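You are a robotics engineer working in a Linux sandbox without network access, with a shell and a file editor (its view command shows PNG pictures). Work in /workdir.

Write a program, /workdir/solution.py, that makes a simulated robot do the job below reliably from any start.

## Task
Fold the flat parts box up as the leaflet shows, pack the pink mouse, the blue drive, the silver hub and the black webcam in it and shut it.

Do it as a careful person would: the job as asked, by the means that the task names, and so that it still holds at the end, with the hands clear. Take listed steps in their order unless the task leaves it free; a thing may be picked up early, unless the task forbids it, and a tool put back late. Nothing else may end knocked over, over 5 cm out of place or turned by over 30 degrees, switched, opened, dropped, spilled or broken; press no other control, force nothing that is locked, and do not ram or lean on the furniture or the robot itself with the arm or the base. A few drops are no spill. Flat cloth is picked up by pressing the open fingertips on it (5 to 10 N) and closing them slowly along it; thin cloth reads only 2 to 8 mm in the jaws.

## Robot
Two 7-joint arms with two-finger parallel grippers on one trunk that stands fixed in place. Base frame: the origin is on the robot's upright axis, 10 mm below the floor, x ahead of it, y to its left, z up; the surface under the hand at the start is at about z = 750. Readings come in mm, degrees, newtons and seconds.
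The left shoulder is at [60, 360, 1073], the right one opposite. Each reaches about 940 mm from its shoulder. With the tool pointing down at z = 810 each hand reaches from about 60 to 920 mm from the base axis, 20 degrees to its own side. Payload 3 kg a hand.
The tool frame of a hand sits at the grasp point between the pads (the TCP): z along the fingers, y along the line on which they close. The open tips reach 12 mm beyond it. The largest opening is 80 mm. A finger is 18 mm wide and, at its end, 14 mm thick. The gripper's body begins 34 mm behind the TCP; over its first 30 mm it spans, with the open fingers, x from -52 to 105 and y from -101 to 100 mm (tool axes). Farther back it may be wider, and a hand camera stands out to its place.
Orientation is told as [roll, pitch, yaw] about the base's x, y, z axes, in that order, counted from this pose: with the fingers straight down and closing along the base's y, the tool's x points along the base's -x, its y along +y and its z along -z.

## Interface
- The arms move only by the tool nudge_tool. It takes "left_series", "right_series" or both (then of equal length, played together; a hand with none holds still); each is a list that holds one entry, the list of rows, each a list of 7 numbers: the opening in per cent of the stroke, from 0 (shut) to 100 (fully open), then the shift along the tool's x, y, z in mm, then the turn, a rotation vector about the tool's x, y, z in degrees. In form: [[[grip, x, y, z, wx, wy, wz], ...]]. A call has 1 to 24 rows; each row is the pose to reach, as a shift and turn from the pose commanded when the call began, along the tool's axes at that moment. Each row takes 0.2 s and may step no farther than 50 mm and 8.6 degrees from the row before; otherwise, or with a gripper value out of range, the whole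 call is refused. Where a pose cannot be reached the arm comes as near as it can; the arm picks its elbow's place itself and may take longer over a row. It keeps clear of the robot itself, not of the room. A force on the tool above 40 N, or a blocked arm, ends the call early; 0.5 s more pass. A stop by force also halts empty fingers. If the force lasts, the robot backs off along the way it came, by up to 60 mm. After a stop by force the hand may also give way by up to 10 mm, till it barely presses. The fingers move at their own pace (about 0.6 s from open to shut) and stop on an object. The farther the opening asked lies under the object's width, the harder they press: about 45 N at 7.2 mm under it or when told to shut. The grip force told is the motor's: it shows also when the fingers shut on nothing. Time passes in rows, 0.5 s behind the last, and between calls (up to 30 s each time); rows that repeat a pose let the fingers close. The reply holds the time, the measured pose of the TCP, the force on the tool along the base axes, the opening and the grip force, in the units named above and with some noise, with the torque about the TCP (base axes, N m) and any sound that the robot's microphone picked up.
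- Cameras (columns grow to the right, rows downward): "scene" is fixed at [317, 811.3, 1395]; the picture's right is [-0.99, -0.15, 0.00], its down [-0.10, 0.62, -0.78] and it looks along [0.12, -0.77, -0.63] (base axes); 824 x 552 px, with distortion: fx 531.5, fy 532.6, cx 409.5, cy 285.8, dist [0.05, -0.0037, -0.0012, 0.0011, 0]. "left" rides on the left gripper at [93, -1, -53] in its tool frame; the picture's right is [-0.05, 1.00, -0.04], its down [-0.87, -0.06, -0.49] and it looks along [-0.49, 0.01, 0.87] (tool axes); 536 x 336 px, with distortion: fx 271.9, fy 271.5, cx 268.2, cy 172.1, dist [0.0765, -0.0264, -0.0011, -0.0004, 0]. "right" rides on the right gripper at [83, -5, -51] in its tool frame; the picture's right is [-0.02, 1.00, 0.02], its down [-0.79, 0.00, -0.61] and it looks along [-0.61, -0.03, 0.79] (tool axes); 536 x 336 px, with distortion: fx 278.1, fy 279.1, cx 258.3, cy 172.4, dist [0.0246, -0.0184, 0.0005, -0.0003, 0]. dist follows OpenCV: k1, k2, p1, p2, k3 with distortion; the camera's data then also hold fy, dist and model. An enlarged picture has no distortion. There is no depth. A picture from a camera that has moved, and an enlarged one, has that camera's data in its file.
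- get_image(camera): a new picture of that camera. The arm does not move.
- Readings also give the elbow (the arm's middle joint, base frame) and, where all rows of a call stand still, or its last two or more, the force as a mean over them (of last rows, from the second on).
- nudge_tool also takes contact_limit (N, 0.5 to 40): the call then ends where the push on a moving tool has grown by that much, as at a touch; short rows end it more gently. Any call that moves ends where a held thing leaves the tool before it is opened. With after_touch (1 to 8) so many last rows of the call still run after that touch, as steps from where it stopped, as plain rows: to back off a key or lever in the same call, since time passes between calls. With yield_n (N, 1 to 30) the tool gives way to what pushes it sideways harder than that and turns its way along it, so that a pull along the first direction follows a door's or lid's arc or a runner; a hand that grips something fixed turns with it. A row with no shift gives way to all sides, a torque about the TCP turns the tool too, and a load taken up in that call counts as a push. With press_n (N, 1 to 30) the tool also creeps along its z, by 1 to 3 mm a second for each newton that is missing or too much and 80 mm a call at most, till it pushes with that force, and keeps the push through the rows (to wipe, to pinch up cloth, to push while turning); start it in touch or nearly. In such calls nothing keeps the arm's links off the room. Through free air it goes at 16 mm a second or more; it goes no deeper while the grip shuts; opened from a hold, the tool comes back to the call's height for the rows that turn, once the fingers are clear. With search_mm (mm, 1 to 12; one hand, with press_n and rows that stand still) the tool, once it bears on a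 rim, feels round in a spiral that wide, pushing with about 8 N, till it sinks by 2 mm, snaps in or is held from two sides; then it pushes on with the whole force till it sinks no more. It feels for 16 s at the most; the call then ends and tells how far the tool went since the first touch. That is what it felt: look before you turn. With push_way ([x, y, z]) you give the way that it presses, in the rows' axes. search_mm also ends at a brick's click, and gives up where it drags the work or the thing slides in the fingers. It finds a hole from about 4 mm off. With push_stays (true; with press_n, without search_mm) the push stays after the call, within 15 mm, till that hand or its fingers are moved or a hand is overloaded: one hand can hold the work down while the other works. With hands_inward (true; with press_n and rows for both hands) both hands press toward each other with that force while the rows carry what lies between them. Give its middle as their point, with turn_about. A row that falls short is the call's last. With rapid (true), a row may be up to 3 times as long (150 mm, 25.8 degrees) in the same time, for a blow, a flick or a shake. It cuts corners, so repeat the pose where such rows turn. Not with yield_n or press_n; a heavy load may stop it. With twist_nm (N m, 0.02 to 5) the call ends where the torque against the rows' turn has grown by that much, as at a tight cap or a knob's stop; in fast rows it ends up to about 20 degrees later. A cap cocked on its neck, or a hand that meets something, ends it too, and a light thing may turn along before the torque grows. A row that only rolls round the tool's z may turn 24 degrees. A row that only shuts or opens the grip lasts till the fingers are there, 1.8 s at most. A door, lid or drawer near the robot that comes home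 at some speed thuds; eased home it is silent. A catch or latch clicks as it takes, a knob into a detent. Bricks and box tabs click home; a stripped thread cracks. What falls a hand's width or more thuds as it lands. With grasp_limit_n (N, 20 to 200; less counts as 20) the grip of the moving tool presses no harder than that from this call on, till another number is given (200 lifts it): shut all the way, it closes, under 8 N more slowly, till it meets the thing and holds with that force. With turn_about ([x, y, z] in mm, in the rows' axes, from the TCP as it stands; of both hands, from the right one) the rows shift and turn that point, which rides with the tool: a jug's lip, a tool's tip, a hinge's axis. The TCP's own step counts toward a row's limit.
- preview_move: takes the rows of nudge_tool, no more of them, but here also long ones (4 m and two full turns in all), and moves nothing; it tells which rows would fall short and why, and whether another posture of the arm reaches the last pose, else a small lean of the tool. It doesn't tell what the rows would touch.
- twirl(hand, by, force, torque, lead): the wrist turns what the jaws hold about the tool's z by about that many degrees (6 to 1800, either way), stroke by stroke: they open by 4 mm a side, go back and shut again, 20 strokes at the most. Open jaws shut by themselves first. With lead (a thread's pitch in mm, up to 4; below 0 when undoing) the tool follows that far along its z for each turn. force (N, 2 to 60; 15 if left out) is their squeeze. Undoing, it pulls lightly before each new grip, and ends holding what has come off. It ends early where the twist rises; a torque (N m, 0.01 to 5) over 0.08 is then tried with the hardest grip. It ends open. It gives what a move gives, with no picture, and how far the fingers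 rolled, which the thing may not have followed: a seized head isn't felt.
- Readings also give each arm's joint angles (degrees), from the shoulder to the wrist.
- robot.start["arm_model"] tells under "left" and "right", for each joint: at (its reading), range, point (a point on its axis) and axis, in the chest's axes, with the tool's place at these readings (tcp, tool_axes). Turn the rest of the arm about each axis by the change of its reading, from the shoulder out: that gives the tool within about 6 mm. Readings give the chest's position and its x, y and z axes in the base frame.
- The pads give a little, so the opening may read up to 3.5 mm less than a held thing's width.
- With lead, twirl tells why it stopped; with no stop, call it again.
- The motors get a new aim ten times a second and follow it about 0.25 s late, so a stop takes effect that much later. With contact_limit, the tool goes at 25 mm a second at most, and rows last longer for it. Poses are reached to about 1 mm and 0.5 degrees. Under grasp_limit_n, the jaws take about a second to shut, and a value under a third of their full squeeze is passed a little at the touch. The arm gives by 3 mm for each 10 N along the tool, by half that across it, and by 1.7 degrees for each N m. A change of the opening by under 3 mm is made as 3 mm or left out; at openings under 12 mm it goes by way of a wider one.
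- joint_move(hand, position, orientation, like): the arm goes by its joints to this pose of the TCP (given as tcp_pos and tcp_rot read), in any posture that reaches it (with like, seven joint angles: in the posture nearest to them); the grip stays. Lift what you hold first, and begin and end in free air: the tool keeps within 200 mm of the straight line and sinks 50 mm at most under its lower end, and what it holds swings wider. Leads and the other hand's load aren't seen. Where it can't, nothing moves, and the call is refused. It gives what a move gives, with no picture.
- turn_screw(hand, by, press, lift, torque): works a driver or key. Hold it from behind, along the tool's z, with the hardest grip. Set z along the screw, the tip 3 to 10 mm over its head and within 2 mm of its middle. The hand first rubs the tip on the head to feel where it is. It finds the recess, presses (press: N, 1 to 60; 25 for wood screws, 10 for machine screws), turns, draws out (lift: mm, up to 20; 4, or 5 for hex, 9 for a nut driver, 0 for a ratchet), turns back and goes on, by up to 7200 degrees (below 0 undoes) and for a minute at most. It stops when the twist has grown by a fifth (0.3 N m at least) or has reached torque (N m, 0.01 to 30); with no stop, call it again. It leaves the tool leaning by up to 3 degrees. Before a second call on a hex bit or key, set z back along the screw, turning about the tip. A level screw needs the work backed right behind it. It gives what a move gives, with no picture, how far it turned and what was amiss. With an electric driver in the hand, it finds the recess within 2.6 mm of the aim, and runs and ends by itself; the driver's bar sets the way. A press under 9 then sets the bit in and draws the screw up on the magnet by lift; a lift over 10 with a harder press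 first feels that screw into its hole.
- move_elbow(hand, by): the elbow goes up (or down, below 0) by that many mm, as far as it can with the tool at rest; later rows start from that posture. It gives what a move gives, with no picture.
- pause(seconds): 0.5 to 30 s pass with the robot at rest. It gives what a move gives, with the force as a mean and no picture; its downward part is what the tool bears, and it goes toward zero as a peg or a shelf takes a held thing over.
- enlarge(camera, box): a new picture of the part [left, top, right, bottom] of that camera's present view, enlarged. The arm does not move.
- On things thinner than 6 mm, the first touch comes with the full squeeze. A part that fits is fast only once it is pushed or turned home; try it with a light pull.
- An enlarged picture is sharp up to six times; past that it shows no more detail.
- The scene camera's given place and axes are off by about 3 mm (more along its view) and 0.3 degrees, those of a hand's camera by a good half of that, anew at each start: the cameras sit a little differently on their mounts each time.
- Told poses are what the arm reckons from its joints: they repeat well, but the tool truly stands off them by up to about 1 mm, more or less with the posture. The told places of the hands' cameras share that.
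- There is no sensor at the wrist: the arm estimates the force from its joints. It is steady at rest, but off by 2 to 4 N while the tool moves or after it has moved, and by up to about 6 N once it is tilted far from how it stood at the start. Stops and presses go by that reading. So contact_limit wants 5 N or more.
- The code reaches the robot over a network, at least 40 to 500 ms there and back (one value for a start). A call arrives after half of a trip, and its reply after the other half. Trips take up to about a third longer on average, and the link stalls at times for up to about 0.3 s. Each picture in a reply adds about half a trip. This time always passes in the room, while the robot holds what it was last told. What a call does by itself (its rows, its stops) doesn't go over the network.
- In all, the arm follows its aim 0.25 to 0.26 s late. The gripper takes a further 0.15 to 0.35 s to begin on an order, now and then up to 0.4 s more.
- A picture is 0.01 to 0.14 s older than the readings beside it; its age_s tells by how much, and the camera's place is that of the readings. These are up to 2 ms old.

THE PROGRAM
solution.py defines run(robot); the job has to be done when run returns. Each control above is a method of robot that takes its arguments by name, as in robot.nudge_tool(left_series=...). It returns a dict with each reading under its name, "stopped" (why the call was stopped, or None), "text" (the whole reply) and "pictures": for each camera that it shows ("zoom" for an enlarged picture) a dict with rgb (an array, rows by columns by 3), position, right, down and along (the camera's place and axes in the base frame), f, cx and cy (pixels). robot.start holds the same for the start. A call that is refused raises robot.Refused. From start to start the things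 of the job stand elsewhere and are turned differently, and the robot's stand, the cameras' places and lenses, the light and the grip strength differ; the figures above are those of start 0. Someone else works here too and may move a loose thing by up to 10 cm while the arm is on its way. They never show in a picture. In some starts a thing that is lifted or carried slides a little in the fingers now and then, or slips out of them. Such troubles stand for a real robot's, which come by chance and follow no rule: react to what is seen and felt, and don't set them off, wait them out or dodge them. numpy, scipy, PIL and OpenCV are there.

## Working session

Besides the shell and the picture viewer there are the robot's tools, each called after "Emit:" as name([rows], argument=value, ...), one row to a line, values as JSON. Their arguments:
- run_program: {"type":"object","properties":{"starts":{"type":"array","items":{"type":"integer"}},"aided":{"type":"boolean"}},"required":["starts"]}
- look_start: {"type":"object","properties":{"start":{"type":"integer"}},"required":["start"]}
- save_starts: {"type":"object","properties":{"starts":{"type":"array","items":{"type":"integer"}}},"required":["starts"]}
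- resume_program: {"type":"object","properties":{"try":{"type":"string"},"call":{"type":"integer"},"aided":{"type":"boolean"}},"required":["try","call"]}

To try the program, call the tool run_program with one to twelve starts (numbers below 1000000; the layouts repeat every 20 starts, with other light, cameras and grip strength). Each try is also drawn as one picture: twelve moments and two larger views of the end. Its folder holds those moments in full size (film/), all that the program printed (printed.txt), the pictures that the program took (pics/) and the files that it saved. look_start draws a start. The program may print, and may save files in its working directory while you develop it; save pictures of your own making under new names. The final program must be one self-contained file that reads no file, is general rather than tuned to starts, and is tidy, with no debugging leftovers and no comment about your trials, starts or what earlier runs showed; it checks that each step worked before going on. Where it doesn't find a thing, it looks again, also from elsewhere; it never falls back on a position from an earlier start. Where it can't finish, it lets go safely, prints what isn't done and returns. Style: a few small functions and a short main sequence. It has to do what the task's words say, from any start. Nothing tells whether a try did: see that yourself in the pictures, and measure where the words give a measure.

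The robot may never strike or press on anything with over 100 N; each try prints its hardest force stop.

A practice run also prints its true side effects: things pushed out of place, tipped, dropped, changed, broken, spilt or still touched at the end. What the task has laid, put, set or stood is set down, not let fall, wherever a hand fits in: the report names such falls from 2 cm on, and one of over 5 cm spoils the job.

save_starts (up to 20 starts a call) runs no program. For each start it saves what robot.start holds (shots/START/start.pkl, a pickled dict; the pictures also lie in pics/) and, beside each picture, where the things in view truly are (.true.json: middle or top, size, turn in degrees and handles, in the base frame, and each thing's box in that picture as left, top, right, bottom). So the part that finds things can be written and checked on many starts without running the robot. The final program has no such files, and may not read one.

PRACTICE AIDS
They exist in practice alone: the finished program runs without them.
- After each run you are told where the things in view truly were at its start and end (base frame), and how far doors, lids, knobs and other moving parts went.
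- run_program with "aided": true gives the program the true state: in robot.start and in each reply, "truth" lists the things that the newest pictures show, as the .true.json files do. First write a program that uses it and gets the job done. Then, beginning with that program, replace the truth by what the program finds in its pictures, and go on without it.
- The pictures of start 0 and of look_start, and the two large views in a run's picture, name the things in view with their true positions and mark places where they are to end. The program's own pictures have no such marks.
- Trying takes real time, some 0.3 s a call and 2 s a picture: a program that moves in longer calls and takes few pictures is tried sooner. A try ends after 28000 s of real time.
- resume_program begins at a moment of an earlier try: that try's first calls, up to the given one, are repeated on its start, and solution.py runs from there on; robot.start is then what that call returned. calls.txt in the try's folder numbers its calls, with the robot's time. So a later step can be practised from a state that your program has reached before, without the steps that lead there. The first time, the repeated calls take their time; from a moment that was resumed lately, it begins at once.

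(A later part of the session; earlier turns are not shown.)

```bash
cd /workdir && cat src/60_crease.py src/62_tray.py
```

```text
# ---------------------------------------------------------------- creasing a flat panel

ROLL, LEVEL, FLAT = 26.0, -2.0, 9.5  # the hand's greatest and least roll; a panel's least angle
GRIP_STEP, ANCHOR_FORCE = 3.1, 25.0
PINCHES = {  # for each panel: where along its crease it may be pinched, and how far it is bent
    "right side": ((0, 30, -30), 135), "flap": ((0,), 116),
    "right wing": ((215,), 165), "left wing": ((215,), 165)}


def sprung(angle):
    """About where a crease comes to rest after it was bent to that angle."""
    return 0.59 * (angle - 12)


class Crease:
    """Poses of a hand that folds a panel: one fingertip, the anchor, stands on the card inside
    the crease and the hand rolls about it, while the other finger takes the panel's edge along."""

    def __init__(self, name, station, flip, angle):
        panel = PANELS[name]
        self.outward, self.flip, self.out = panel.outward, flip, heading(panel.outward)
        self.width = np.max(np.array(panel.outline) @ self.out[:2]) - panel.hinge
        reach, self.edge_height, _ = heading(angle) * self.width
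        self.inset = min(FINGER + OPEN - reach - 4, 1.25 * self.width + angle / 8)
        self.wide = self.inset - FINGER + reach + 4
        self.anchor = self.out * (panel.hinge - self.inset) + np.abs(self.out[[1, 0, 2]]) * station

    def pose(self, roll, gap, height=1):
        cos, sin, _ = heading(roll) * (FINGER + gap / 2)
        R = tool(self.outward + self.flip, -roll, self.outward)
        return tips(self.anchor + self.out * cos + UP * (height + sin), R, gap)

    def edge_gap(self, roll, on_pad):
        """The opening that reaches the panel's edge, which lies that high on the pad."""
        cos, sin, _ = heading(roll + LEVEL) * self.inset
        return cos + np.sqrt(max(self.width ** 2 - (sin + on_pad) ** 2, 200)) - FINGER

    def bending_gap(self, angle):
        """The opening at which the rolled hand has bent the panel over to that angle."""
        offset = self.inset * heading(angle)[1] + CARD / 2 * (1 + heading(angle)[0])
        return offset / heading(angle - ROLL - LEVEL)[1] - FINGER


def draw_off_leaflet(cell):
    """Slide the flat blank under two fingertips till a hand fits between it and the leaflet."""
    lacking = 13 - leaflet_distance(cell, cell.box.to_base((212, 0, 46)))
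    if lacking > 0:
        arm, (near,), *_ = reach(cell, [Way(cell.left, [tips(vec(0, 50, 3), tool(180), OPEN)])])
        descend(cell, arm, near)
        arm.drag(-1.3 * lacking * X)
        cell.box = Frame(cell.box.to_base(-1.3 * lacking * X), cell.box.yaw)
        rise(cell, arm)


def anchored(arm, crease, poses, force, rows=2):
    """Go through the poses, a few at a time, with the anchor pressed down. The box frame is eased
    sideways so that the table's friction takes a share of the pinch."""
    for first in range(0, len(poses), rows):
        with suppress(Slip):
            arm.press(-UP, force, *poses[first:first + rows], push_stays=True, grasp_limit_n=20)
        box, excess = arm.cell.box, arm.force() * (1, 1, 0) - crease.out * force / 5
        arm.cell.box = Frame(box.to_base(excess / 12), box.yaw)


def roll_edge(arm, crease, first_roll, last_roll):
    """Set the anchor down, pinch the panel's edge and roll it up. A finger that slides on the
    table under load would jam, so it is brought to a flat panel's edge beforehand."""
    if first_roll == LEVEL:
        arm.move(*[crease.pose(LEVEL, crease.wide - by, CARD) for by in (0, 7)], step=2, settle=2)
        first_force, touch, squeeze = ANCHOR_FORCE, 8, 5
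    else:
        arm.move(crease.pose(first_roll, crease.wide), step=3)
        first_force, touch, squeeze = 13, 3, 3
    anchored(arm, crease, [arm.aim] * 5, first_force, 5)
    arm.aim = crease.pose(first_roll, arm.aim.gap)
    for gap in arm.aim.gap - GRIP_STEP * np.arange(1, 5):
        anchored(arm, crease, [crease.pose(first_roll, gap + 2)._replace(gap=gap)] * 2, first_force)
        if arm.read("grip_force") > touch:
            break
    anchored(arm, crease, [arm.aim] * 3, ANCHOR_FORCE, 3)
    on_pad = max(0, crease.edge_height - CARD - (crease.wide + 9) * heading(first_roll)[1])
    offset = arm.measured().gap - crease.edge_gap(first_roll, on_pad)
    poses, aim = [], arm.aim.gap
    for roll in np.arange(last_roll, first_roll + 1, -2.5)[::-1]:
        gap = crease.edge_gap(roll, on_pad) + offset
        aim -= GRIP_STEP * max(0, np.ceil((aim - gap + squeeze) / GRIP_STEP))
        poses.append(crease.pose(roll, gap)._replace(gap=aim))
    anchored(arm, crease, poses, ANCHOR_FORCE)


def lift_off(arm, crease, roll, gap):
    """Open to that gap with the anchor down, so that the panel springs back, and lift the hand."""
    gaps = np.arange(gap, arm.measured().gap, -4)[::-1]
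    anchored(arm, crease, [crease.pose(roll, wider) for wider in gaps], 12, 4)
    arm.back_off(16 * UP, step=6)
    arm.move(crease.pose(roll, OPEN, 18), step=6)


def bend_over(arm, crease, angle):
    """Shut the rolled hand till the panel is bent to that angle."""
    for gap in np.arange(0, arm.aim.gap - GRIP_STEP, GRIP_STEP)[::-1]:
        if arm.measured().gap < crease.bending_gap(angle) + 1.5:
            break
        anchored(arm, crease, [crease.pose(ROLL, gap + 2)._replace(gap=gap)] * 2, 16)


def pinch_panel(cell, name):
    """Raise a flat panel by one pinch, and bend it over once it is high enough. Tells whether it
    stood up already."""
    def ways():
        for station, flip in product(stations, (90, -90)):
            crease = Crease(name, station, flip, 0)
            poses = [crease.pose(LEVEL, crease.wide), crease.pose(ROLL, 40)]
            yield Way(cell.left, poses, [standing_edges({**cell.angles, name: 0, "back wall": 0})], (station, flip))

    stations, angle = PINCHES[name]
    arm, _, _, how = approach(cell, list(ways()), name)
    rest = cell.angles[name]
    if rest > sprung(angle) - 14:
        return True
    crease = Crease(name, *how, rest)
    first_roll = LEVEL if rest < FLAT else max((crease.edge_height - 18) / 1.55, 0.5)
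    last_roll = 20 if rest < FLAT else ROLL
    descend(cell, arm, crease.pose(first_roll, crease.wide, 9))
    roll_edge(arm, crease, first_roll, last_roll)
    if rest > 28:
        bend_over(arm, crease, angle)
    lift_off(arm, crease, last_roll, crease.edge_gap(last_roll, 0) + 6)
    cell.angles[name] = sprung(40 if rest < FLAT else angle if rest > 28 else 70)
    return False


def crease_panel(cell, name):
    if not any(attempt(cell, pinch_panel, name) for _ in range(8)):
        raise Trouble(f"the {name} does not stay up")


# ---------------------------------------------------------------- making the tray

# For each work: a good x, y and yaw of the box, and places of a wrist (arm, x, y) with the least
# and the greatest distance that they may have from its shoulder.
WORK = {
    "tray": (vec(530, 150, -2), [("left", -140, 90, 230, 750), ("left", -330, -80, 200, 750),
                                 ("left", 100, -180, 300, 780), ("right", 150, -90, 300, 845),
                                 ("right", -250, -80, 200, 720)]),
    "lid": (vec(540, 150, -14), [("left", -100, 215, 335, 750), ("left", 100, -170, 300, 760),
                                 ("left", 100, 215, 300, 760), ("right", 0, -70, 300, 750)]),
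}


def sign_of(name):
    """1 for a panel on the right, -1 for one on the left."""
    return np.sign(PANELS[name].outline[0][0])


def tipped(name, angle):
    """The floor's frame when it is tipped up about that panel's crease."""
    panel = PANELS[name]
    frame = swung(heading(panel.outward) * panel.hinge + UP * CARD / 2, heading(panel.outward + 90), angle)
    return Frame(frame.origin + UP * angle / 27, R=frame.R)


def side_grip(name, y, camera, lean):
    """The pose that holds a side upright by its faces, leaning along it."""
    return tips(vec(PANELS[name].hinge * sign_of(name), y, 26), tool(camera, lean, 90), 0)


def over_wall(x, camera, y, z, lean, gap, side=None):
    """A pose at the front wall, leaning away from the box."""
    return tips(vec(x, y, z), tool(camera, lean, -90), gap, side)


def take_hold(cell, way, name):
    """Grip the side or wall at the way's first pose. The hand rises with the edge of a side that
    its fingers bring upright."""
    grip, angles = way.poses[0], np.arange(min(cell.angles[name], 88), 90, 5)
    poses = [shifted(grip, WALL * (sin - 1) * UP)._replace(gap=2 * WALL * cos + 6)
             for cos, sin, _ in map(heading, angles)]
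    descend(cell, way.arm, poses[0]._replace(gap=min(poses[0].gap + 26, OPEN)))
    way.arm.move(*poses, grip._replace(gap=9), settle=1, grasp_limit_n=45)
    way.arm.grip(0)
    if way.arm.measured().gap < 1:
        raise Trouble(f"the {name} is not in the fingers")
    return way


def work_place(cell, work):
    """A place for the box that is on the table, clear of the rest, and in reach for that work."""
    box, outline, things = cell.box, edges(cell.angles, 25), thing_points(cell)[:, :2]
    support = vec((-128, -82, 0), (-128, 82, 0), (-80, 280, 0))
    elbow_room = along([(205, -130, 0), (205, 250, 0), (120, 340, 0)], 30)
    liked, needs = WORK[work]
    shoulders = vec(*[getattr(cell, need[0]).shoulder for need in needs])
    *wrists, nearest, farthest = vec(*[need[1:] for need in needs]).T

    def from_things(frame):
        return cdist(frame.to_base(outline)[:, :2], things).min()

    def cost(shift):
        frame = box.moved(*shift)
        away = norm((frame.to_base(np.column_stack([*wrists, nearest * 0])) - shoulders)[:, :2])
        lacking = vec(-cell.table.to_local(frame.to_base(support))[:, 0].min(),
                      -leaflet_distance(cell, frame.to_base(elbow_room)).min(),
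                      np.maximum(nearest - away, away - farthest).max(), 28 - from_things(frame),
                      8 - min(from_things(box.moved(*shift * t)) for t in (0.3, 0.65)))
        return (norm((vec(*frame.origin[:2], frame.yaw) - liked) * (1, 0.6, 4))
                + lacking.clip(0) @ (8, 8, 5, 12, 30))

    best = min(vec(*product(range(-120, 121, 20), range(-120, 161, 20), range(-66, 25, 6))), key=cost)
    return box.moved(*min(best + vec(*product((-7, 0, 7), (-7, 0, 7), (-2, 0, 2))), key=cost))


def place_box(cell, work):
    """Slide the box by its right side to where the hands can do that work."""
    goal, card, ways = work_place(cell, work), standing_edges(cell.angles), []
    stages = [Frame(cell.box.to_local(goal.origin) * t + UP * z, (goal.yaw - cell.box.yaw) * t)
              for t, z in ((0, 0), (0, 2), (0.33, 2), (0.67, 2), (1, 2), (1, 0))]
    for y, camera in product((45, 0), (90, -90)):
        grip = side_grip("right side", y, camera, 0)
        ways.append(Way(cell.left, [stage.place(grip) for stage in stages],
                        [stage.to_base(card) for stage in stages]))
    arm, poses, *_ = take_hold(cell, approach(cell, ways), "right side")
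    arm.move(*poses, step=12)
    cell.box = Frame(cell.box.to_base(stages[-1].origin), cell.box.yaw + stages[-1].yaw)
    let_go(cell, arm)


def lift_left_side(cell):
    """The left hand tips the blank up, so that the right one gets a finger under its left side."""
    def bending(slant, camera, angle, gap, by=(0, 0, 0)):
        R = turn(-Y, 90 - max(angle, 50)) @ tool(camera, slant, -90)
        edge = folded("left side", {"left side": angle}, [(-146.5, -58, 0 if gap else CARD / 2)])[0]
        return up.place(tips(edge + by + min(12 + angle / 8, 18) * R[:, 2], R, gap, 180))

    up = tipped("lid", 15)
    stages = [(0, 36, (-18, 0, -4)), (0, 36, (-2, 0, -2)), (15, 26), (30, 14),
              (45, 0), (60, 0), (80, 0), (100, 0), (80, 0), (60, 0)]
    ways = [Way(cell.right, [bending(*how, *stage) for stage in stages])
            for how in product((15, 27, 0), (-90, 90))]
    grips = [side_grip("right side", 55, *how) for how in product((90, -90), (10, 0, 20))]
    holder, holds, *_ = take_hold(cell, approach(
        cell, [Way(cell.left, [grip, up.place(grip)]) for grip in grips],
        helper=[hovering(cell, pose) for pose in ways[0].poses]), "right side")
    holder.move(holds[1], step=12)
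    arm, poses, *_ = reach(cell, ways, alone=False)
    descend(cell, arm, poses[0])
    arm.move(*poses[1:5], step=6, settle=2, grasp_limit_n=45)
    arm.move(*poses[5:], step=6)
    cell.angles["left side"] = sprung(100)
    arm.grip(36)
    arm.back_off(-35 * arm.aim.R[:, 2], 40 * UP)
    stand_by(cell, arm)
    holder.move(holds[0], step=12)
    let_go(cell, holder)
    confirm(cell, holder, "left side", 32)


def hold_side(cell, holder, helper, *loose):
    """Hold the side that leaves the other hand room for those poses."""
    side = "right side" if holder is cell.left else "left side"
    grips = [side_grip(side, *vec(48, camera, lean) * -holder.sign)
             for camera, lean in product((90, -90), (30, 15))]
    take_hold(cell, approach(cell, [Way(holder, [grip]) for grip in grips], *loose, helper=helper), side)


def flatten_side(cell, name):
    """Sweep the side over and press it down, so that it springs back to upright."""
    def sweeping(camera, angle):
        edge = folded(name, {name: angle}, [(143 * sign, 45 * sign, 0)])[0]
        return tips(edge + 8 * sign * X, tool(camera), 24)

    sign = sign_of(name)
    holder, arm = cell.arms if sign < 0 else cell.arms[::-1]
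    ways = [Way(arm, [sweeping(camera, angle) for angle in range(30, 141, 10)]) for camera in (180, 0)]
    hold_side(cell, holder, ways[0].poses[::3], name)
    poses, way = reach(cell, ways, alone=False).poses, vec(-0.37 * sign, 0, -0.93)
    descend(cell, arm, poses[0])
    arm.move(*poses, step=8)
    for _ in range(6):
        arm.press(way, 29, settle=9)
        if tip_of(arm.measured())[2] < 19.5:
            break
        arm.move(shifted(arm.aim, -6 * way), step=4)
    arm.back_off(-20 * way, -35 * way)
    cell.angles.update({ear: -35 for ear in PANELS if PANELS[ear].parent == name}, **{name: 90})
    withdraw(cell)
    confirm(cell, cell.left, name, 78)


def ways_to_sweep(cell, arm, name):
    """Ways to push an ear round. On the side that is not held, the hand turns with the ear and
    pushes it near the floor, or that side would give way."""
    def pushing(lean, camera, angle):
        spot = sign_of(name) * (124 if held else 111), -arm.sign * 116, -11 if camera % 180 else -8
        R = tool(camera if held else camera + max(angle, 0), *lean)
        return tips(folded(name, {PANELS[name].parent: 90, name: angle}, [spot])[0], R, 0)

    held, away = sign_of(name) == arm.sign, -90 * arm.sign
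    angles = np.linspace(min(cell.angles[name], 40) - 42, 172, 20)
    leans = (0, 0), (14, away), (20, away - 45), (20, away + 45), (25, 0)
    return [Way(arm, [pushing(*how, angle) for angle in (*angles, *angles[angles > 65][::-1])])
            for how in product(leans, (away, 180, 0) if held else (180, 0))]


def fold_ear(cell, name):
    """One hand holds the box, the other pushes the ear nearly onto its side: it springs back to square."""
    holder, arm = cell.arms if "front" in name else cell.arms[::-1]
    ways = ways_to_sweep(cell, arm, name)
    hold_side(cell, holder, ways[0].poses[::3], name)
    poses = reach(cell, ways, alone=False).poses
    descend(cell, arm, poses[0])
    arm.move(*poses, step=10)
    cell.angles[name] = 90
    withdraw(cell)
    confirm(cell, cell.left, name, 60)


def ways_to_tip(cell, name, y, leans, angles):
    """Ways to fold a wall that lies on the table by tipping the floor up, held by its right side."""
    for angle, lean, camera in product(angles, leans, (90, -90)):
        grip, stages = side_grip("right side", y, camera, lean), np.linspace(0, angle, 8)
        yield Way(cell.left, [tipped(name, stage).place(grip) for stage in stages],
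                  [tipped(name, stage).to_base(edges({**cell.angles, name: stage})) for stage in stages])


def raise_front_wall(cell):
    """The right hand keeps the wall on the table while the left one tips the floor up and back."""
    holds = [Way(cell.right, [over_wall(-14, -90, -118, 8, lean, 14)]) for lean in (23, 17, 12)]
    ways = list(ways_to_tip(cell, "front wall", 53, (32, 24), (57,)))
    left, poses, *_ = take_hold(cell, approach(cell, ways, helper=holds[0].poses), "right side")
    right, (hold,), *_ = reach(cell, holds, alone=False, helper=poses)
    descend(cell, right, hold)
    right.press(-UP, 14, settle=7, push_stays=True)
    left.move(*poses)
    right.back_off(vec(0, -20, 20), vec(0, -50, 70))
    left.move(*poses[::-1])
    cell.angles["front wall"] = sprung(57)
    withdraw(cell)
    confirm(cell, left, "front wall", 14)


def rolling(x, camera, rest):
    """Poses that push the front wall up with the back of one finger, bend the inner wall over
    the ears with it, and bring both fingers down astride the double wall."""
    def pushing(wall, top, lean=25, gap=44):
        R, angles = tool(camera, lean, -90), {"front wall": wall, "wall top": top}
        edge, face = folded("inner wall", angles, [(x, -175, 0), (x, -165, 0)])
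        return tips(edge + 10 * R[:, 2] if wall < 65 else face, R, gap + 2 * FINGER, 90)._replace(gap=gap)

    pushes = [pushing(*stage) for stage in (
        (rest, 0, 15, 16), (max(rest, 48), 0, 22, 30), (62, 2), (75, 4), (88, 10), (90, 35), (90, 60))]
    astride = [over_wall(x, camera, *stage) for stage in (
        (-89, 33, 25, 40, -90), (-85, 30, 15, 37, -90), (-84, 27, 0, 34, -90), (-68.5, 16, 0, 31))]
    return [shifted(pushes[0], -14 * Y), *pushes, *astride]


def rock_home(arm, x, camera):
    """Pinch the double wall and rock it, which draws the inner wall's tabs down into their slots."""
    arm.move(over_wall(x, camera, -70, 7, -10, 28), step=5)
    arm.move(over_wall(x, camera, -73, 7, -10, 0), step=4, settle=3)
    rocks = 0
    for lean in (-6, -2, 2, 6, *[0, -9] * 8):
        gap = arm.measured().gap
        arm.move(over_wall(x, camera, gap / 2 - 83, 8, lean, 0), step=4, settle=2)
        if rocks == 3:
            return
        rocks += lean == -9 and 2 * CARD < gap < 3.5 * CARD
    raise Trouble("the inner wall does not go home")


def roll_front_wall(cell):
    """Roll the inner wall over the ears and lock it."""
    hold_side(cell, cell.left, rolling(12, 180, 30)[-3:], "front wall")
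    card = [standing_edges({**cell.angles, "front wall": 0})]
    arm, poses, _, how = reach(cell, [Way(cell.right, rolling(*how, cell.angles["front wall"]), card, how)
                                      for how in product((12, -20), (180, 0))], alone=False)
    descend(cell, arm, poses[0])
    for pose in poses[1:]:
        arm.move(pose, step=5, grasp_limit_n=200)
    let_go(cell, cell.left)
    stand_by(cell, cell.left)
    rock_home(arm, *how)
    cell.angles.update({"front wall": 90, "wall top": 90, "inner wall": 90})
    withdraw(cell)


def press_front_wall(cell):
    arm, (top,), *_ = approach(cell, [Way(cell.right, [tips(vec(0, -77, 50), tool(camera), OPEN)])
                                      for camera in (-90, 90)])
    descend(cell, arm, top)
    arm.move(shifted(top, -3 * UP), step=3)
    arm.press(-UP, 25, settle=12)
    rise(cell, arm)


def raise_back_wall(cell):
    """The lid's weight keeps the wall on the table while the tray is tipped up and back."""
    ways = list(ways_to_tip(cell, "back wall", -20, (-28, -22), (90, 80)))
    arm, poses, *_ = take_hold(cell, approach(cell, ways), "right side")
    arm.move(*poses, *poses[::-1])
    cell.angles["back wall"] = 25
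    let_go(cell, arm)
    confirm(cell, arm, "back wall", 12)


def lay_lid_down(cell):
    """Press the lid flat on the table while the tray is held."""
    holder, *_ = take_hold(cell, approach(
        cell, [Way(cell.right, [tips(vec(0, -78, 24), tool(camera), 0)]) for camera in (0, 180)], "back wall"), "front wall")
    points = [folded("lid", {"back wall": angle}, [(0, 215, 4)])[0]
              for angle in np.linspace(cell.angles["back wall"] + 8, 0, 6)]
    arm, poses, *_ = reach(cell, [Way(cell.left, [tips(point, tool(camera), 60) for point in points],
                                      [standing_edges({**cell.angles, "back wall": 0})])
                                  for camera in (90, -90)], alone=False)
    descend(cell, arm, poses[0])
    arm.move(*poses, step=10, settle=2)
    rise(cell, arm)
    cell.angles["back wall"] = 10
    let_go(cell, holder)
```

```bash
cd /workdir && cat src/70_pack.py src/80_shut.py src/90_job.py; cat dev/hooks.py dev/rs dev/mk.sh dev/lg
```

```text
# ---------------------------------------------------------------- packing

GRIP_HEIGHT, CARRY_HEIGHT = 4.0, 62.0


def way_to_pack(cell, name, arm, grip, slack, swing):
    """Take the thing with that grip, the fingers that much wider than it, and carry it low to its
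    place in the box, turning it by about that angle."""
    place, thing = THINGS[name].place, cell.things[name]
    start, yaw = cell.box.to_local(thing.origin), thing.yaw - cell.box.yaw
    swing += half_turns_off(place.yaw - yaw - swing)
    stages = [Frame((*(start + t * (place.origin - start))[:2], CARRY_HEIGHT), yaw + t * swing)
              for t in np.linspace(0, 1, 7)]
    first = Frame(start, yaw).place(grip)._replace(gap=min(THINGS[name].size[1] + slack, OPEN))
    return Way(arm, [first, *[stage.place(grip) for stage in stages]], how=(grip, slack, swing))


def approach_thing(cell, name):
    """Take a hand over the thing, and aim anew at what its camera shows from there."""
    for _ in range(4):
        expected = cell.things[name]
        least = half_turns_off(THINGS[name].place.yaw + cell.box.yaw - expected.yaw)
        ways = [way_to_pack(cell, name, arm, tips(vec(off, 0, GRIP_HEIGHT), tool(camera), 0), slack, swing)
                for off, slack, swing, arm, camera in product(
                    (0, 14, -14), (22, 13), (least, least - np.copysign(180, least)), cell.arms[::-1], (0, 180))]
        way = reach(cell, ways, touching=name)
        if track(cell, name, views_over(cell, way)) and expected.distance(cell.things[name], 40) < 12:
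            return way_to_pack(cell, name, way.arm, *way.how)
    raise Trouble(f"the {name} is not where it seemed")


def drag_clear(cell, name):
    """Slide the thing under the fingertips away from what stands too near it."""
    def over(cameras):
        top = cell.box.to_local(cell.things[name].origin) + UP * (WALL + 15)
        return [Way(arm, [tips(top, tool(camera), 0)]) for arm, camera in product(cell.arms, cameras)]

    def room_along(shift):
        return sum(cdist((own + t * shift)[:, :2], near[:, :2]).min(1).clip(max=35).sum() for t in (0.5, 1))

    way = reach(cell, over((180, -90, 90)))
    if not track(cell, name, views_over(cell, way)):
        return
    own = cell.box.to_local(cell.things[name].to_base(square_grid(0.5, 0.25) * THINGS[name].size)).reshape(-1, 3)
    near = np.vstack([standing_edges(cell.angles), cell.box.to_local(thing_points(cell, but=name))])
    descend(cell, way.arm, over([azimuth(way.poses[0].R[:, 0])])[0].poses[0], contact_limit=10)
    way.arm.lower(GRIP_HEIGHT, step=2)
    way.arm.drag(max((26 * heading(angle) for angle in range(0, 360, 15)), key=room_along))


def grip_thing(arm, name):
    arm.grip(0, grasp_limit_n=25)
    if not 0.65 < arm.measured().gap / THINGS[name].size[1] < 1.2:
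        raise Trouble(f"the {name} is not in the fingers")


def set_down(arm):
    """Lower what the hand holds till it stands, and open a little."""
    arm.lower(GRIP_HEIGHT + 2, step=4)
    arm.grip(arm.measured().gap + 6)


def misplacement(cell, name):
    """How far the thing is from its place in the box."""
    return norm((cell.box.to_local(cell.things[name].origin) - THINGS[name].place.origin)[:2])


def look_into_box(cell):
    """Find the box and what is in it."""
    nearest_first = sorted(cell.arms, key=lambda arm: norm(arm.aim.p))
    ways = [Way(arm, [tips(UP * safe_height(cell) + 40 * heading(camera), tool(camera), OPEN)])
            for arm, camera in product(nearest_first, (-90, 180, 0))]
    inside = [name for name, thing in cell.things.items() if norm(cell.box.to_local(thing.origin)) < 120]
    views = views_over(cell, reach(cell, ways))
    look(cell, views)
    for name in inside:
        track(cell, name, views)


def taken_along(thing, start, end):
    """Where a thing is on the table after the hand that holds it went from one pose to the other."""
    R = end.R @ start.R.T
    x, y, _ = end.p + R @ (thing.origin - start.p)
    return Frame((x, y, thing.origin[2]), thing.yaw + azimuth(R[:, 0]))


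def carry_in(cell, name):
    try:
        arm, (grip, *carried), *_ = approach_thing(cell, name)
        descend(cell, arm, grip, contact_limit=10)
    except Trouble:
        drag_clear(cell, name)
        raise
    grip_thing(arm, name)
    try:
        arm.move(*carried, settle=1)
    finally:
        cell.things[name] = taken_along(cell.things[name], cell.box.place(grip), arm.commanded)
        grip_thing(arm, name)
        set_down(arm)


def pack(cell, name):
    try:
        carry_in(cell, name)
    finally:
        withdraw(cell)
        look_into_box(cell)
    if misplacement(cell, name) > 14:
        raise Trouble(f"the {name} is not in its place")


# ---------------------------------------------------------------- shutting

def behind_lid(wall, lid, y=215):
    """The pose of the left hand that pushes the lid at these crease angles."""
    R = tool(90, 20, 90)
    return tips(folded("lid", {"back wall": wall, "lid": lid}, [(0, y, -9)])[0] + 8 * R[:, 2], R, 70)


def before_box(y, z, lean=22):
    return tips(vec(0, y, z), tool(-90, lean, -90), OPEN)


def before_flap(lid, flap):
    """The pose of the right hand that holds the flap's edge at these crease angles."""
    _, y, z = folded("flap", {"back wall": 90, "lid": lid, "flap": flap}, [(0, 315.5, 0)])[0]
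    return before_box(y - 3, z - 14)


def swing_lid_over(cell):
    """The right hand holds the box down while the left one pushes the lid half shut."""
    left, right = cell.arms
    approach(cell, [Way(right, [before_box(-71, 52, 30)])], "back wall", "lid", "flap")
    descend(cell, right, before_box(-71, 52, 30))
    right.press(-UP, 18, settle=8, push_stays=True)
    rest = cell.angles["back wall"], cell.angles["lid"]
    stages = [(*rest, 268), (50, 3, 268), (70, 6, 270), (89, 12, 270), (90, 30, 270), (90, 40, 249),
              (90, 48, 232), (90, 56, 215)]
    poses = [behind_lid(*stage) for stage in stages if sum(stage[:2]) >= sum(rest)]
    poses.insert(0, shifted(poses[0], 40 * Y))
    reach(cell, [Way(left, poses, [standing_edges({})])], alone=False)
    descend(cell, left, poses[0])
    cell.angles.update({"back wall": sprung(90), "lid": sprung(40)})
    left.move(*poses[:-2], step=12)
    right.back_off(10 * UP, -40 * Y)
    left.move(*poses[-2:], step=8)


def tuck_flap(cell):
    """The right hand guides the flap in behind the front wall while the left one shuts the lid."""
    left, right = cell.arms
    first = before_flap(56, cell.angles["flap"])
    right.move(shifted(first, -30 * Y), first, step=15)
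    right.move(*[before_flap(56, flap) for flap in (80, 95, 110)], step=5)
    for lid in (60, 64, 68):
        right.move(before_flap(min(lid, 66), 108), step=5)
        left.move(behind_lid(90, lid), step=5)
    right.move(before_box(-76, 56), step=8)
    left.move(*[behind_lid(90, lid) for lid in (72, 76, 82)], step=4)
    right.back_off(-40 * Y)
    left.move(behind_lid(90, 88), step=4)
    left.press(-UP, 15, settle=9)
    rise(cell, left, VIEW_HEIGHT)
    cell.angles = dict.fromkeys(PANELS, 90.0)


def shut(cell):
    swing_lid_over(cell)
    tuck_flap(cell)
    confirm(cell, cell.left, "lid", 84)
    for arm in cell.arms:
        stand_by(cell, arm)


# ---------------------------------------------------------------- the job

STEPS = [
    (survey,), (draw_off_leaflet,),
    (crease_panel, "right side"), (place_box, "tray"), (lift_left_side,),
    (flatten_side, "left side"), (flatten_side, "right side"),
    *[(fold_ear, f"{side} {end} ear") for end in ("front", "back") for side in ("left", "right")],
    (raise_front_wall,), (roll_front_wall,), (press_front_wall,),
    (place_box, "lid"), (raise_back_wall,), (lay_lid_down,),
    *[(crease_panel, name) for name in ("right wing", "left wing", "flap")], (raise_back_wall,),
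    *[(pack, name) for name in THINGS],
    (shut,),
]


def run(robot):
    cell = Cell(robot)
    for done, step in enumerate(STEPS):
        try:
            attempt(cell, *step)
        except Trouble:
            print("Not done:", "; ".join(described(*left) for left in STEPS[done:]))
            return
    print("The box is folded, packed and shut.")


# ======== DEV HOOKS
import time, pickle, sys, base64, traceback
np.set_printoptions(precision=1, suppress=True, linewidth=200)
POSES = [[423.97, 130.31, 751.02, -8.95], [618.24, 71.6, 736.02, 11.14], [616.38, 100.02, 738.02, 20.69], [506.12, 78.28, 739.98, 25.6], [687.78, 200.65, 740.02, -8.08], [512.08, 244.99, 739.02, -12.55], [587.06, 217.77, 747.02, -11.31], [434.83, 171.62, 732.98, 5.88], [522.71, 68.17, 739.98, -1.97], [434.19, 261.43, 732.98, 20.97], [521.03, 247.81, 749.02, 30.6], [572.91, 190.04, 733.02, 10.08], [390.74, 218.93, 739.98, 2.77], [525.82, 209.43, 735.98, -0.24], [458.38, 160.1, 744.98, -7.91], [582.83, 199.81, 747.98, 55.73], [560.26, 221.81, 745.98, 35.67], [518.16, 16.38, 740.02, -22.67], [488.86, 289.36, 748.98, 3.17], [488.97, 233.15, 746.02, -5.04]]
MODEL = {'left': {'at': [11.08, 16.79, 4.71, 109.25, -1.67, 54.0, 16.64], 'range': [[-164.0, 164.0], [-99.0, 99.0], [-164.0, 164.0], [6.0, 174.0], [-164.0, 164.0], [-33.0, 179.0], [-209.0, 119.0]], 'point': [[60.0, 360.0, 0.0], [60.0, 360.0, 0.0], [149.6, 342.4, 302.5], [225.5, 320.7, 278.8], [570.5, 220.5, 119.9], [570.5, 220.5, 119.9], [654.8, 195.3, 12.9]], 'axis': [[0.0, 0.0, -1.0], [0.1922, 0.9813, 0.0], [-0.2836, 0.0555, -0.9573], [0.2688, 0.9629, -0.0237], [-0.7755, 0.231, 0.5875], [0.2854, 0.9584, -0.0001], [-0.0002, 0.0002, 1.0]], 'slides': [False, False, False, False, False, False, False], 'tcp': [654.9, 195.3, -87.1], 'tool_axes': [[-1.0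, -0.001, -0.0002], [-0.001, 1.0, -0.0002], [0.0002, -0.0002, -1.0]]}, 'right': {'at': [4.9, -21.08, 5.04, 151.6, 2.4, 49.42, 8.04], 'range': [[-164.0, 164.0], [-99.0, 99.0], [-164.0, 164.0], [6.0, 174.0], [-164.0, 164.0], [-33.0, 179.0], [-209.0, 119.0]], 'point': [[60.0, -360.0, 0.0], [60.0, -360.0, 0.0], [-53.2, -369.7, 294.9], [22.5, -355.9, 324.4], [363.9, -304.2, 137.3], [363.9, -304.2, 137.3], [451.1, -291.8, 30.3]], 'axis': [[0.0, 0.0, 1.0], [-0.0854, 0.9963, 0.0], [-0.3583, -0.0307, 0.9331], [-0.1668, 0.9855, -0.0316], [0.7521, 0.1064, -0.6504], [-0.1399, 0.9902, 0.0002], [0.0, 0.0002, -1.0]], 'slides': [False, False, False, False, False, False, False], 'tcp': [451.1, -291.8, -69.7], 'tool_axes': [[-1.0, -0.0001, 0.0], [-0.0001, 1.0, 0.0002], [0.0, 0.0002, -1.0]]}}
DEV = {'T': {}, 'fresh': set(), 'n': 0, 'log': [], 'data': [], 'shown': {}, 'stops': [], 'states': {}, 'cheat': False, 'peak': {}, 'errs': []}
def short(n): return ''.join(w[0] for w in n.split())
def dlog(*a): DEV['log'].append(' '.join(map(str, a)))
class Spy:
    def __init__(s, robot):
        s.r = robot; s.Refused = robot.Refused; s.start = dict(robot.start); s.note(robot.start)
        if 'arm_model' not in s.start or len(s.start['pictures']) < 3:
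            s.start = s.pause(seconds=0.5); s.start['arm_model'] = MODEL
            s.start['pictures'] = {c: s.get_image(camera=c)['pictures'][c] for c in ('left', 'right', 'scene')}
    def note(s, r):
        if r.get('truth'): DEV['fresh'] = set()
        for t in r.get('truth') or []:
            n = t['name'].replace('flat parts box ', '').replace('lid wing', 'wing').replace('lid flap', 'flap'); DEV['T'][n] = t; DEV['fresh'].add(n)
            if 'now' in t: DEV['peak'][n] = max(DEV['peak'].get(n, 0), t['now'])
        return r
    def __getattr__(s, k):
        def call(**kw):
            DEV['n'] += 1
            r = DEV['last'] = s.note(getattr(s.r, k)(**kw))
            cell = DEV.get('cell')
            if cell and k in ('nudge_tool', 'joint_move'):
                f = sys._getframe(1)
                while f.f_code.co_name in ('move', 'press', 'grip', 'back_off', 'lower', 'anchored', 'jump', 'travel'): f = f.f_back
                arm = cell.left if 'left_series' in kw or kw.get('hand') == 'left' else cell.right
                cell.reply = r; m = arm.measured()
                dlog('#%d' % DEV['n'], f.f_code.co_name[:9], arm.name[0], '%.0f,%.0f,%.0f' % tuple(tip_of(m)), 'ln%.0f' % np.degrees(np.arccos(min(1, -m.R[2, 2]))), 'F%.0f,%.0f,%.0f' % tuple(arm.force()), 'g%.1f:%.0fN' % (m.gap, arm.read('grip_force')), state())
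                for l in r['text'].split('\n'):
                    if l.startswith(('sound', 'stopped')) or 'out of reach' in l:
                        l = l.replace('the force on the tool passed its limit at ', '').split('(the readings')[0].split('; the comm')[0][:110]; dlog('   !!', l)
                        if f.f_code.co_name not in ('set_down', 'feel_table', 'bend_over') or 'limit' in r['text'] and 'passed its' in r['text']: DEV['stops'].append('#%d %s %s' % (DEV['n'], f.f_code.co_name[:9], l.split('): ')[-1][:40]))
            return r
        return call
def state(all=False):
    T = DEV['T']; b = T.get('flat parts box')
    if not b: return ''
    B = DEV['cell'].box; d = B.to_local(b['centre']); a = (b['yaw'] - B.yaw + 180) % 360 - 180; out = []
    if norm(d[:2]) > 1.5 or abs(a) > 0.7: out.append(f"box{d[0]:+.0f},{d[1]:+.0f},{a:+.1f}")
    if b['tilt']: out.append(f"TILT{b['tilt']}")
    for n, t in sorted(T.items()):
        if 'now' in t and (all and abs(t['now']) > 2 or abs(t['now'] - DEV['shown'].get(n, 0)) > 1.5): out.append(f"{short(n)}={t['now']:.0f}"); DEV['shown'][n] = t['now']
    return ' '.join(out)
def true_box():
    b = DEV['T']['flat parts box']; return Frame((*b['centre'][:2], DEV['cell'].box.origin[2]), b['yaw'])
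def true_angles(): return {n: t['now'] for n, t in DEV['T'].items() if 'now' in t}
_view_init = View.__init__
def view_init(self, arm):
    _view_init(self, arm); c = arm.cell; pic = dict(DEV['last']['pictures'][arm.name]); pic['rgb'] = cv2.imencode('.png', pic['rgb'])[1]
    f = sys._getframe(1); tag = f.f_code.co_name, DEV.get('step'), f.f_locals.get('loose') or f.f_locals.get('name')
    DEV['data'].append(dict(n=DEV['n'], tag=tag, arm=arm.name, pic=pic, reply={k: v for k, v in c.reply.items() if k not in ('pictures', 'truth', 'text')}, state=dump(c), T=dict(DEV['T']), fresh=set(DEV['fresh'])))
View.__init__ = view_init
_look = look
def look(cell, views, *loose):
    for d in DEV['data'][-2:]: d['tag'] = 'look', DEV['step'], loose
    out = _look(cell, views, *loose)
    if DEV['T']:
        at = views[0].arm.aim.p * (1, 1, 0); t = true_box(); e = norm(t.to_base(at) - cell.box.to_base(at)); A = {n: a for n, a in true_angles().items() if n in DEV['fresh'] and n not in ('wall top', 'inner wall')}
        bad = [n for n in A if abs(cell.angles[n] - A[n]) > (5 if n in loose else 9)]
        DEV['errs'].append('%.0f' % e + ('' if out else '!') + ''.join('%s%+.0f' % (short(n), cell.angles[n] - A[n]) for n in bad) + (':%.0f' % A.get(loose[0], -1) if 'crease' in DEV['step'] else ''))
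        if DEV['cheat']: cell.angles.update({n: A[n] for n in bad})
    elif loose or not out: DEV['errs'].append(' '.join('%s%.0f' % (short(n), cell.angles[n]) for n in loose) + ('' if out else '!'))
    dlog('#%d' % DEV['n'], 'LOOK', out, {short(n): round(float(cell.angles[n])) for n in loose}, state()); return out
_track = track
def track(cell, name, views):
    last = cell.things[name]; out = _track(cell, name, views); t = DEV['T'].get(name); f = cell.things[name]
    e = short(name) + ('' if out else '!') + ('>%.0f' % last.distance(f, 0) if last.distance(f, 0) > 6 else '')
    if t and name in DEV['fresh']: e += '(%.0f,%.0f,%.0f)' % (*f.to_local(t['centre'])[:2], half_turns_off(t['yaw'] - f.yaw))
    DEV['errs'].append(e); return out
_print = print
def print(*a, **k):
    if sys._getframe(1).f_code.co_name == 'attempt': dlog('RETRY', *a); DEV['stops'].append('R' if 'stopped' in a[0] else 'R(%s)' % a[0].split('failed: ', 1)[1][-32:])
    else: _print(*a, **k)
_reach = reach
def reach(cell, ways, alone=True, touching=None, helper=()):
    try:
        way = _reach(cell, ways, alone, touching, helper); dlog('   way', [w is way for w in ways].index(True), 'of', len(ways)); return way
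    except Trouble as e:
        if 'room' in str(e): why(cell, ways[:6], alone, touching)
        raise
def why(cell, ways, alone=True, touching=None):
    things = cell.box.to_local(thing_points(cell, but=touching)); none = np.zeros((0, 3))
    for way in ways:
        arm, poses = way[:2]; o = cell.other(arm); others = o.solve([parking(cell, o)])[0]
        h = hovering(cell, poses[0]); path = [upright(h, VIEW_HEIGHT) if alone else h, h] + poses; out = []; cards = way.card or [standing_edges(cell.angles)]
        for sw in SWIVELS[:3]:
            q, sp = arm.solve(path, sw); k = np.argmin(sp); low, high = arm.model['range'].T
            r0, r1 = room(cell, arm, q, others), room(cell, arm, q, others if alone else o.joints())
            c = np.array(list(map(arm.clearance, poses, q[2:], cycle(cards), cycle([none])))); t = min(map(arm.clearance, poses, q[2:], cycle([none]), cycle([things])))
            out.append('j%d@%d:%.0f rm@%d:%.0f ot@%d:%.0f cd@%d:%.0f' % (1 + np.argmin(np.minimum(q[k] - np.maximum(low, (-180, -180, -180, 35, -180, -180, -360)), high - q[k])), k, sp[k], r0.argmin(), r0.min(), r1.argmin(), r1.min(), c.argmin() + 2, min(c.min(), 99)))
        dlog('  why', arm.name[0], ' | '.join(out), 'dq%.0f th%.0f' % (np.abs(np.diff(q, axis=0)).max(), min(t, 99)))
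def dump(c):
    fr = lambda f: f and (f.origin.tolist(), float(f.yaw))
    return dict(table=fr(c.table), box=fr(c.box), leaflet=fr(c.leaflet), angles={k: float(v) for k, v in c.angles.items()}, things={k: fr(f) for k, f in c.things.items()}, arms=[(a.mount.tolist(), None if a.white is None else a.white.tolist(), float(a.commanded.gap)) for a in c.arms])
def restore(c, s):
    c.box, c.leaflet, c.angles, c.things = Frame(*s['box']), s['leaflet'] and Frame(*s['leaflet']), dict(s['angles']), {k: Frame(*f) for k, f in s['things'].items()}
    c.table = s.get('table') and Frame(*s['table'])
    for a, (m, w, g) in zip(c.arms, s['arms']): a.mount, a.white, a.commanded = np.array(m), w and np.array(w), a.commanded._replace(gap=g)
def begin(robot, s=None):
    if s: DEV['n'] = s['n']; DEV['T'].update(s.get('T', {}))
    cell = Cell(Spy(robot)); DEV['cell'] = cell
    if s: restore(cell, s)
    return cell
def snap(cell, at=(0, -40, 30), half=190):
    c = cell.robot.start['pictures']['scene']; d = cell.box.to_base(at) - c['position']; z = d @ c['along']
    u, v, h = c['cx'] + c['f'] * (d @ c['right']) / z, c['cy'] + c['f'] * (d @ c['down']) / z, c['f'] * half / z
    H, W = c['rgb'].shape[:2]
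    cell.robot.enlarge(camera='scene', box=[int(max(0, u - h)), int(max(0, v - .7 * h)), int(min(W - 1, u + h)), int(min(H - 1, v + .7 * h))])
def report(loud, *a):
    with open('summary.txt', 'a') as f: _print(*a, file=f)
    if loud: _print(' '.join(map(str, a)).replace('the force on the tool changed by as much', 'touch').replace('the held thing left the tool', 'slip')[:420])
def do(cell, step, *a):
    name = DEV['step'] = step.__name__[:12] + ''.join(' ' + short(x) for x in a[:1]); dlog('=====', name); n0 = DEV['n']; before = true_angles()
    DEV['states'][n0] = dict(dump(cell), n=n0, T={k: {'now': v} for k, v in before.items()})
    try: attempt(cell, step, *a, tries=4); res = ''
    except BaseException as e:
        res = 'FAIL ' + (str(e)[:70] if isinstance(e, Trouble) else traceback.format_exc()[-500:]); dlog(res); raise
    finally:
        A = true_angles()
        report(bool(DEV['stops'] or res or name == 'shut'), f'@{n0}', name, *[f"{short(n)}={v:.0f}" for n, v in sorted(A.items()) if abs(v - before.get(n, 0)) > 3], 'e' + ','.join(DEV['errs']) if DEV['errs'] else '', *DEV['stops'], res); DEV['stops'] = []; DEV['errs'] = []
def finish(cell):
    DEV['states'][DEV['n']] = dict(dump(cell), n=DEV['n'], T={k: {'now': v} for k, v in true_angles().items()})
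    open('log.txt', 'w').write('\n'.join(DEV['log']) + '\n'); pickle.dump((DEV['data'], DEV['states']), open('data.pkl', 'wb'))
def steps(robot, todo, s=None):
    cell = begin(robot, s)
    try:
        for step in todo: do(cell, *step)
    except Exception: pass
    print('@%d end' % DEV['n']); finish(cell); return cell
ALL = STEPS
#!/bin/bash
# rs run start call 'todo expr'
/workdir/dev/mk.sh <<F
S = $(/workdir/dev/st $1 $2 $3)
def run(robot): steps(robot, $4, S)
F
#!/bin/bash
cat /workdir/src/*.py /workdir/dev/hooks.py - > /workdir/solution.py
#!/bin/bash
# lg run start from to
sed -n "/^#$3 /,/^#$4 /p" /workdir/runs/$(printf %03d $((10#$1)))_start$2/log.txt | grep -v "${5:-NOTHING}" | cut -c1-140
```

```bash
cd /workdir && cat runs/110_start48/summary.txt | cut -c1-700; echo; cat runs/110_start47/summary.txt | tail -9 | cut -c1-600
```

```text
@0 survey  
@29 draw_off_lea  
@38 crease_panel rs rs=61 e3:0,2:0,2:12,3:13,3:14,2:16,3:33,3:61 #101 roll_edge 40 N  R 
@207 place_box t e3 
@220 lift_left_si ls=46 e1,3 
@249 flatten_side ls lbe=-23 lfe=-22 ls=87 e3,2lbe-12 
@278 flatten_side rs rbe=-39 rfe=-39 rs=94 e3rs-5,3 
@310 fold_ear lfe lfe=89 ls=79 rs=90 e2,2lfe+7 
@337 fold_ear rfe rfe=87 e4,2 
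@363 fold_ear lbe lbe=87 ls=88 e1,2 
@390 fold_ear rbe rbe=88 rs=85 e2,3 
@418 raise_front_ fw=22 rs=90 e2,2 
@446 roll_front_w fw=90 iw=99 rfe=90 wt=80 e3 
@490 press_front_ iw=90 wt=90 e1 
@501 place_box l e4 
@516 raise_back_w bw=27 e3,1 
@534 lay_lid_down bw=2 e2 
@555 crease_panel rw bw=12 rw=73 e4:1,1:1,2:1,5:0,5:0,1:0,3:0,1:2,2:4,3:3,1:4,3:19,2:45,2:66 R(the right wing does not stay up) #849 roll_edge left hand out of reach, approached as fa R(the left arm does not reach) #870 roll_edge left hand out of reach, approached as fa R(the left arm does not reach) R(no hand finds room) R(no hand finds room) R(no hand finds room) R(no hand finds room) R(no hand finds room) R(no hand finds room) R(no hand finds room) R(no hand finds room) R(no hand finds room) R(no hand finds room) R(no hand finds room) R(no hand finds room) R(no hand finds room) R(no hand finds room) R(no hand finds room) R(no hand finds room) FAIL no hand finds room

@519 crease_panel rw bw=10 rw=93 e3:1,1:18,2:37,3:93 
@604 crease_panel lw lw=92 e2:0,2:16,2:36,2:92 
@684 crease_panel f f=66 e2:1,1:17,1:42,2:66 
@761 raise_back_w bw=19 e2,1 
@779 pack pm epm(0,0,89),0,pm(-1,1,90) 
@798 pack bd ebd(2,0,0),0,pm(-1,1,-87),bd(-0,3,3) 
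@817 pack sh esh(-2,-0,-1),0,pm(-1,1,-87),bd(-0,3,3),sh(-2,1,-1) 
@835 pack bw ebw(-1,-2,-2),0,pm(-1,1,-87),bd(-0,4,0),sh(-2,1,-1),bw(-2,5,-2) 
@854 shut bw=48 f=-3 l=40 e1,1,1l-8f+69,1l-18f+69 #882 tuck_flap 40 N  R #883 rise 40 N  #913 tuck_flap 47 N  R #914 rise right hand out of reach, approached as f #932 swing_lid 45 N  R #950 swing_lid 45 N  R FAIL the left arm stopped in row 20 (left hand): the force on the tool pass
```

```bash
cd /workdir && dev/lg 110 48 556 625 'views_over\|reach\|descend'
```

```text
#556 stand_by r 36,-679,280 ln0 F2,-0,-0 g31.6:0N box-2,+0,+0.5 bw=8
   way 0 of 2
#559 views_ove l 101,215,110 ln0 F0,-1,1 g71.9:0N box-2,+0,+0.5
#560 LOOK True {'rw': 1} box-2,-1,+0.5
#565 roll_edge l 98,215,2 ln2 F-0,-0,4 g65.0:0N box-3,-0,+0.5 TILT8 l=-0
#566 roll_edge l 98,215,2 ln2 F-11,-1,24 g65.0:0N box-3,-0,+0.5 TILT8
#567 roll_edge l 99,215,2 ln2 F-6,-2,25 g63.8:5N box-2,-0,+0.5 TILT8
#568 roll_edge l 101,215,1 ln2 F1,0,22 g63.2:11N TILT8
#569 roll_edge l 101,215,1 ln2 F-1,0,27 g63.2:11N TILT8
#570 roll_edge l 102,215,4 ln2 F5,-1,21 g56.8:4N TILT8 rw=7
#571 roll_edge l 101,215,6 ln7 F1,-1,25 g54.8:0N TILT8 rw=1
#572 roll_edge l 100,215,9 ln12 F3,0,25 g54.2:0N TILT8
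#573 roll_edge l 99,215,12 ln17 F6,-1,26 g53.4:0N TILT8
#574 roll_edge l 98,215,13 ln20 F8,-2,28 g53.1:0N TILT8
#575 lift_off l 100,215,17 ln20 F3,-0,14 g67.3:0N box-5,-0,+0.5 TILT9
#576 lift_off l 98,215,28 ln20 F-0,-2,-0 g68.4:0N box-7,-2,+0.5 TILT5
#577 lift_off l 102,216,35 ln20 F0,-1,0 g79.5:0N box-7,-2,+0.5 TILT3
#578 rise l 101,216,110 ln20 F1,-1,-0 g79.5:0N box-7,-2,+0.5
   way 0 of 2
#581 views_ove l 101,215,110 ln0 F-1,-0,0 g71.6:0N box-7,-2,+0.5
#582 LOOK True {'rw': -2} 
#587 roll_edge l 99,215,1 ln2 F2,-1,3 g64.4:0N box-1,+1,+0.2 TILT9
#588 roll_edge l 99,215,1 ln2 F-6,-0,24 g64.4:0N box-1,+1,+0.2 TILT9
#589 roll_edge l 100,215,1 ln2 F-4,-2,25 g64.4:8N box-0,+2,+0.2 TILT9
#590 roll_edge l 101,215,1 ln2 F3,-0,23 g62.6:10N box+0,+2,+0.2 TILT9
#591 roll_edge l 101,215,1 ln2 F1,-1,25 g62.6:10N box+1,+2,+0.2 TILT9
#592 roll_edge l 102,215,4 ln2 F3,-0,22 g56.8:3N box-0,+2,+1.2 TILT9 rw=7
#593 roll_edge l 100,215,6 ln7 F3,-3,27 g54.5:0N box+0,+2,+1.2 TILT9 rw=1
#594 roll_edge l 100,215,9 ln12 F3,-0,25 g54.5:0N box+0,+2,+1.2 TILT9
#595 roll_edge l 98,215,11 ln17 F3,-0,25 g50.8:0N box+1,+2,+1.2 TILT9
#596 roll_edge l 97,215,13 ln20 F5,-0,25 g50.5:0N box+1,+2,+1.2 TILT9
#597 lift_off l 99,215,17 ln20 F5,-0,15 g63.8:0N box-3,+1,+1.2 TILT9
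#598 lift_off l 100,215,18 ln20 F5,0,13 g67.3:0N box-3,+1,+1.2 TILT9
#599 lift_off l 97,215,27 ln20 F1,-1,-0 g68.7:0N box-5,-0,+1.2 TILT6
#600 lift_off l 103,215,37 ln20 F0,-1,0 g79.8:0N box-5,-0,+1.2 TILT3
#601 rise l 102,215,110 ln20 F1,-1,0 g79.8:0N box-5,-0,+1.2 bw=10
   way 0 of 2
#604 views_ove l 101,215,110 ln0 F-1,-1,-0 g72.8:0N box-5,-0,+1.2
#605 LOOK True {'rw': -2} 
#610 roll_edge l 98,215,2 ln2 F1,1,3 g65.5:0N box-1,+2,+0.5 TILT10
#611 roll_edge l 98,215,2 ln2 F-8,-2,24 g65.5:0N box-1,+2,+0.5 TILT10
#612 roll_edge l 100,215,2 ln2 F-4,-1,25 g64.4:7N box+0,+2,+0.5 TILT10
#613 roll_edge l 101,215,1 ln2 F3,-0,24 g62.9:13N box+1,+2,+0.5 TILT10
#614 roll_edge l 101,215,1 ln2 F3,-2,24 g62.9:12N box+1,+2,+0.5 TILT10
#615 roll_edge l 102,215,4 ln2 F5,-1,20 g57.4:6N box+0,+2,+0.5 TILT10 rw=7
#616 roll_edge l 100,215,6 ln7 F0,-2,27 g54.8:0N box+0,+2,+0.5 TILT10 rw=0
#617 roll_edge l 100,216,9 ln12 F3,-1,25 g53.9:0N box+0,+2,+0.5 TILT10
#618 roll_edge l 99,216,12 ln17 F5,2,25 g53.1:0N box+1,+2,+0.5 TILT10
#619 roll_edge l 98,215,14 ln20 F6,-1,26 g52.8:0N box+1,+2,+0.5 TILT10
#620 lift_off l 99,216,17 ln20 F3,-1,15 g63.5:0N box-2,+2,+1.5 TILT10
#621 lift_off l 100,215,18 ln20 F2,-1,13 g67.3:0N box-3,+1,+1.5 TILT10
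#622 lift_off l 98,215,28 ln20 F1,-0,1 g68.4:0N box-4,+0,+1.5 TILT6
#623 lift_off l 103,215,36 ln20 F1,-2,0 g80.0:0N box-4,+0,+1.5 TILT3
#624 rise l 102,216,109 ln20 F1,-1,0 g80.0:0N box-5,+0,+1.5
```

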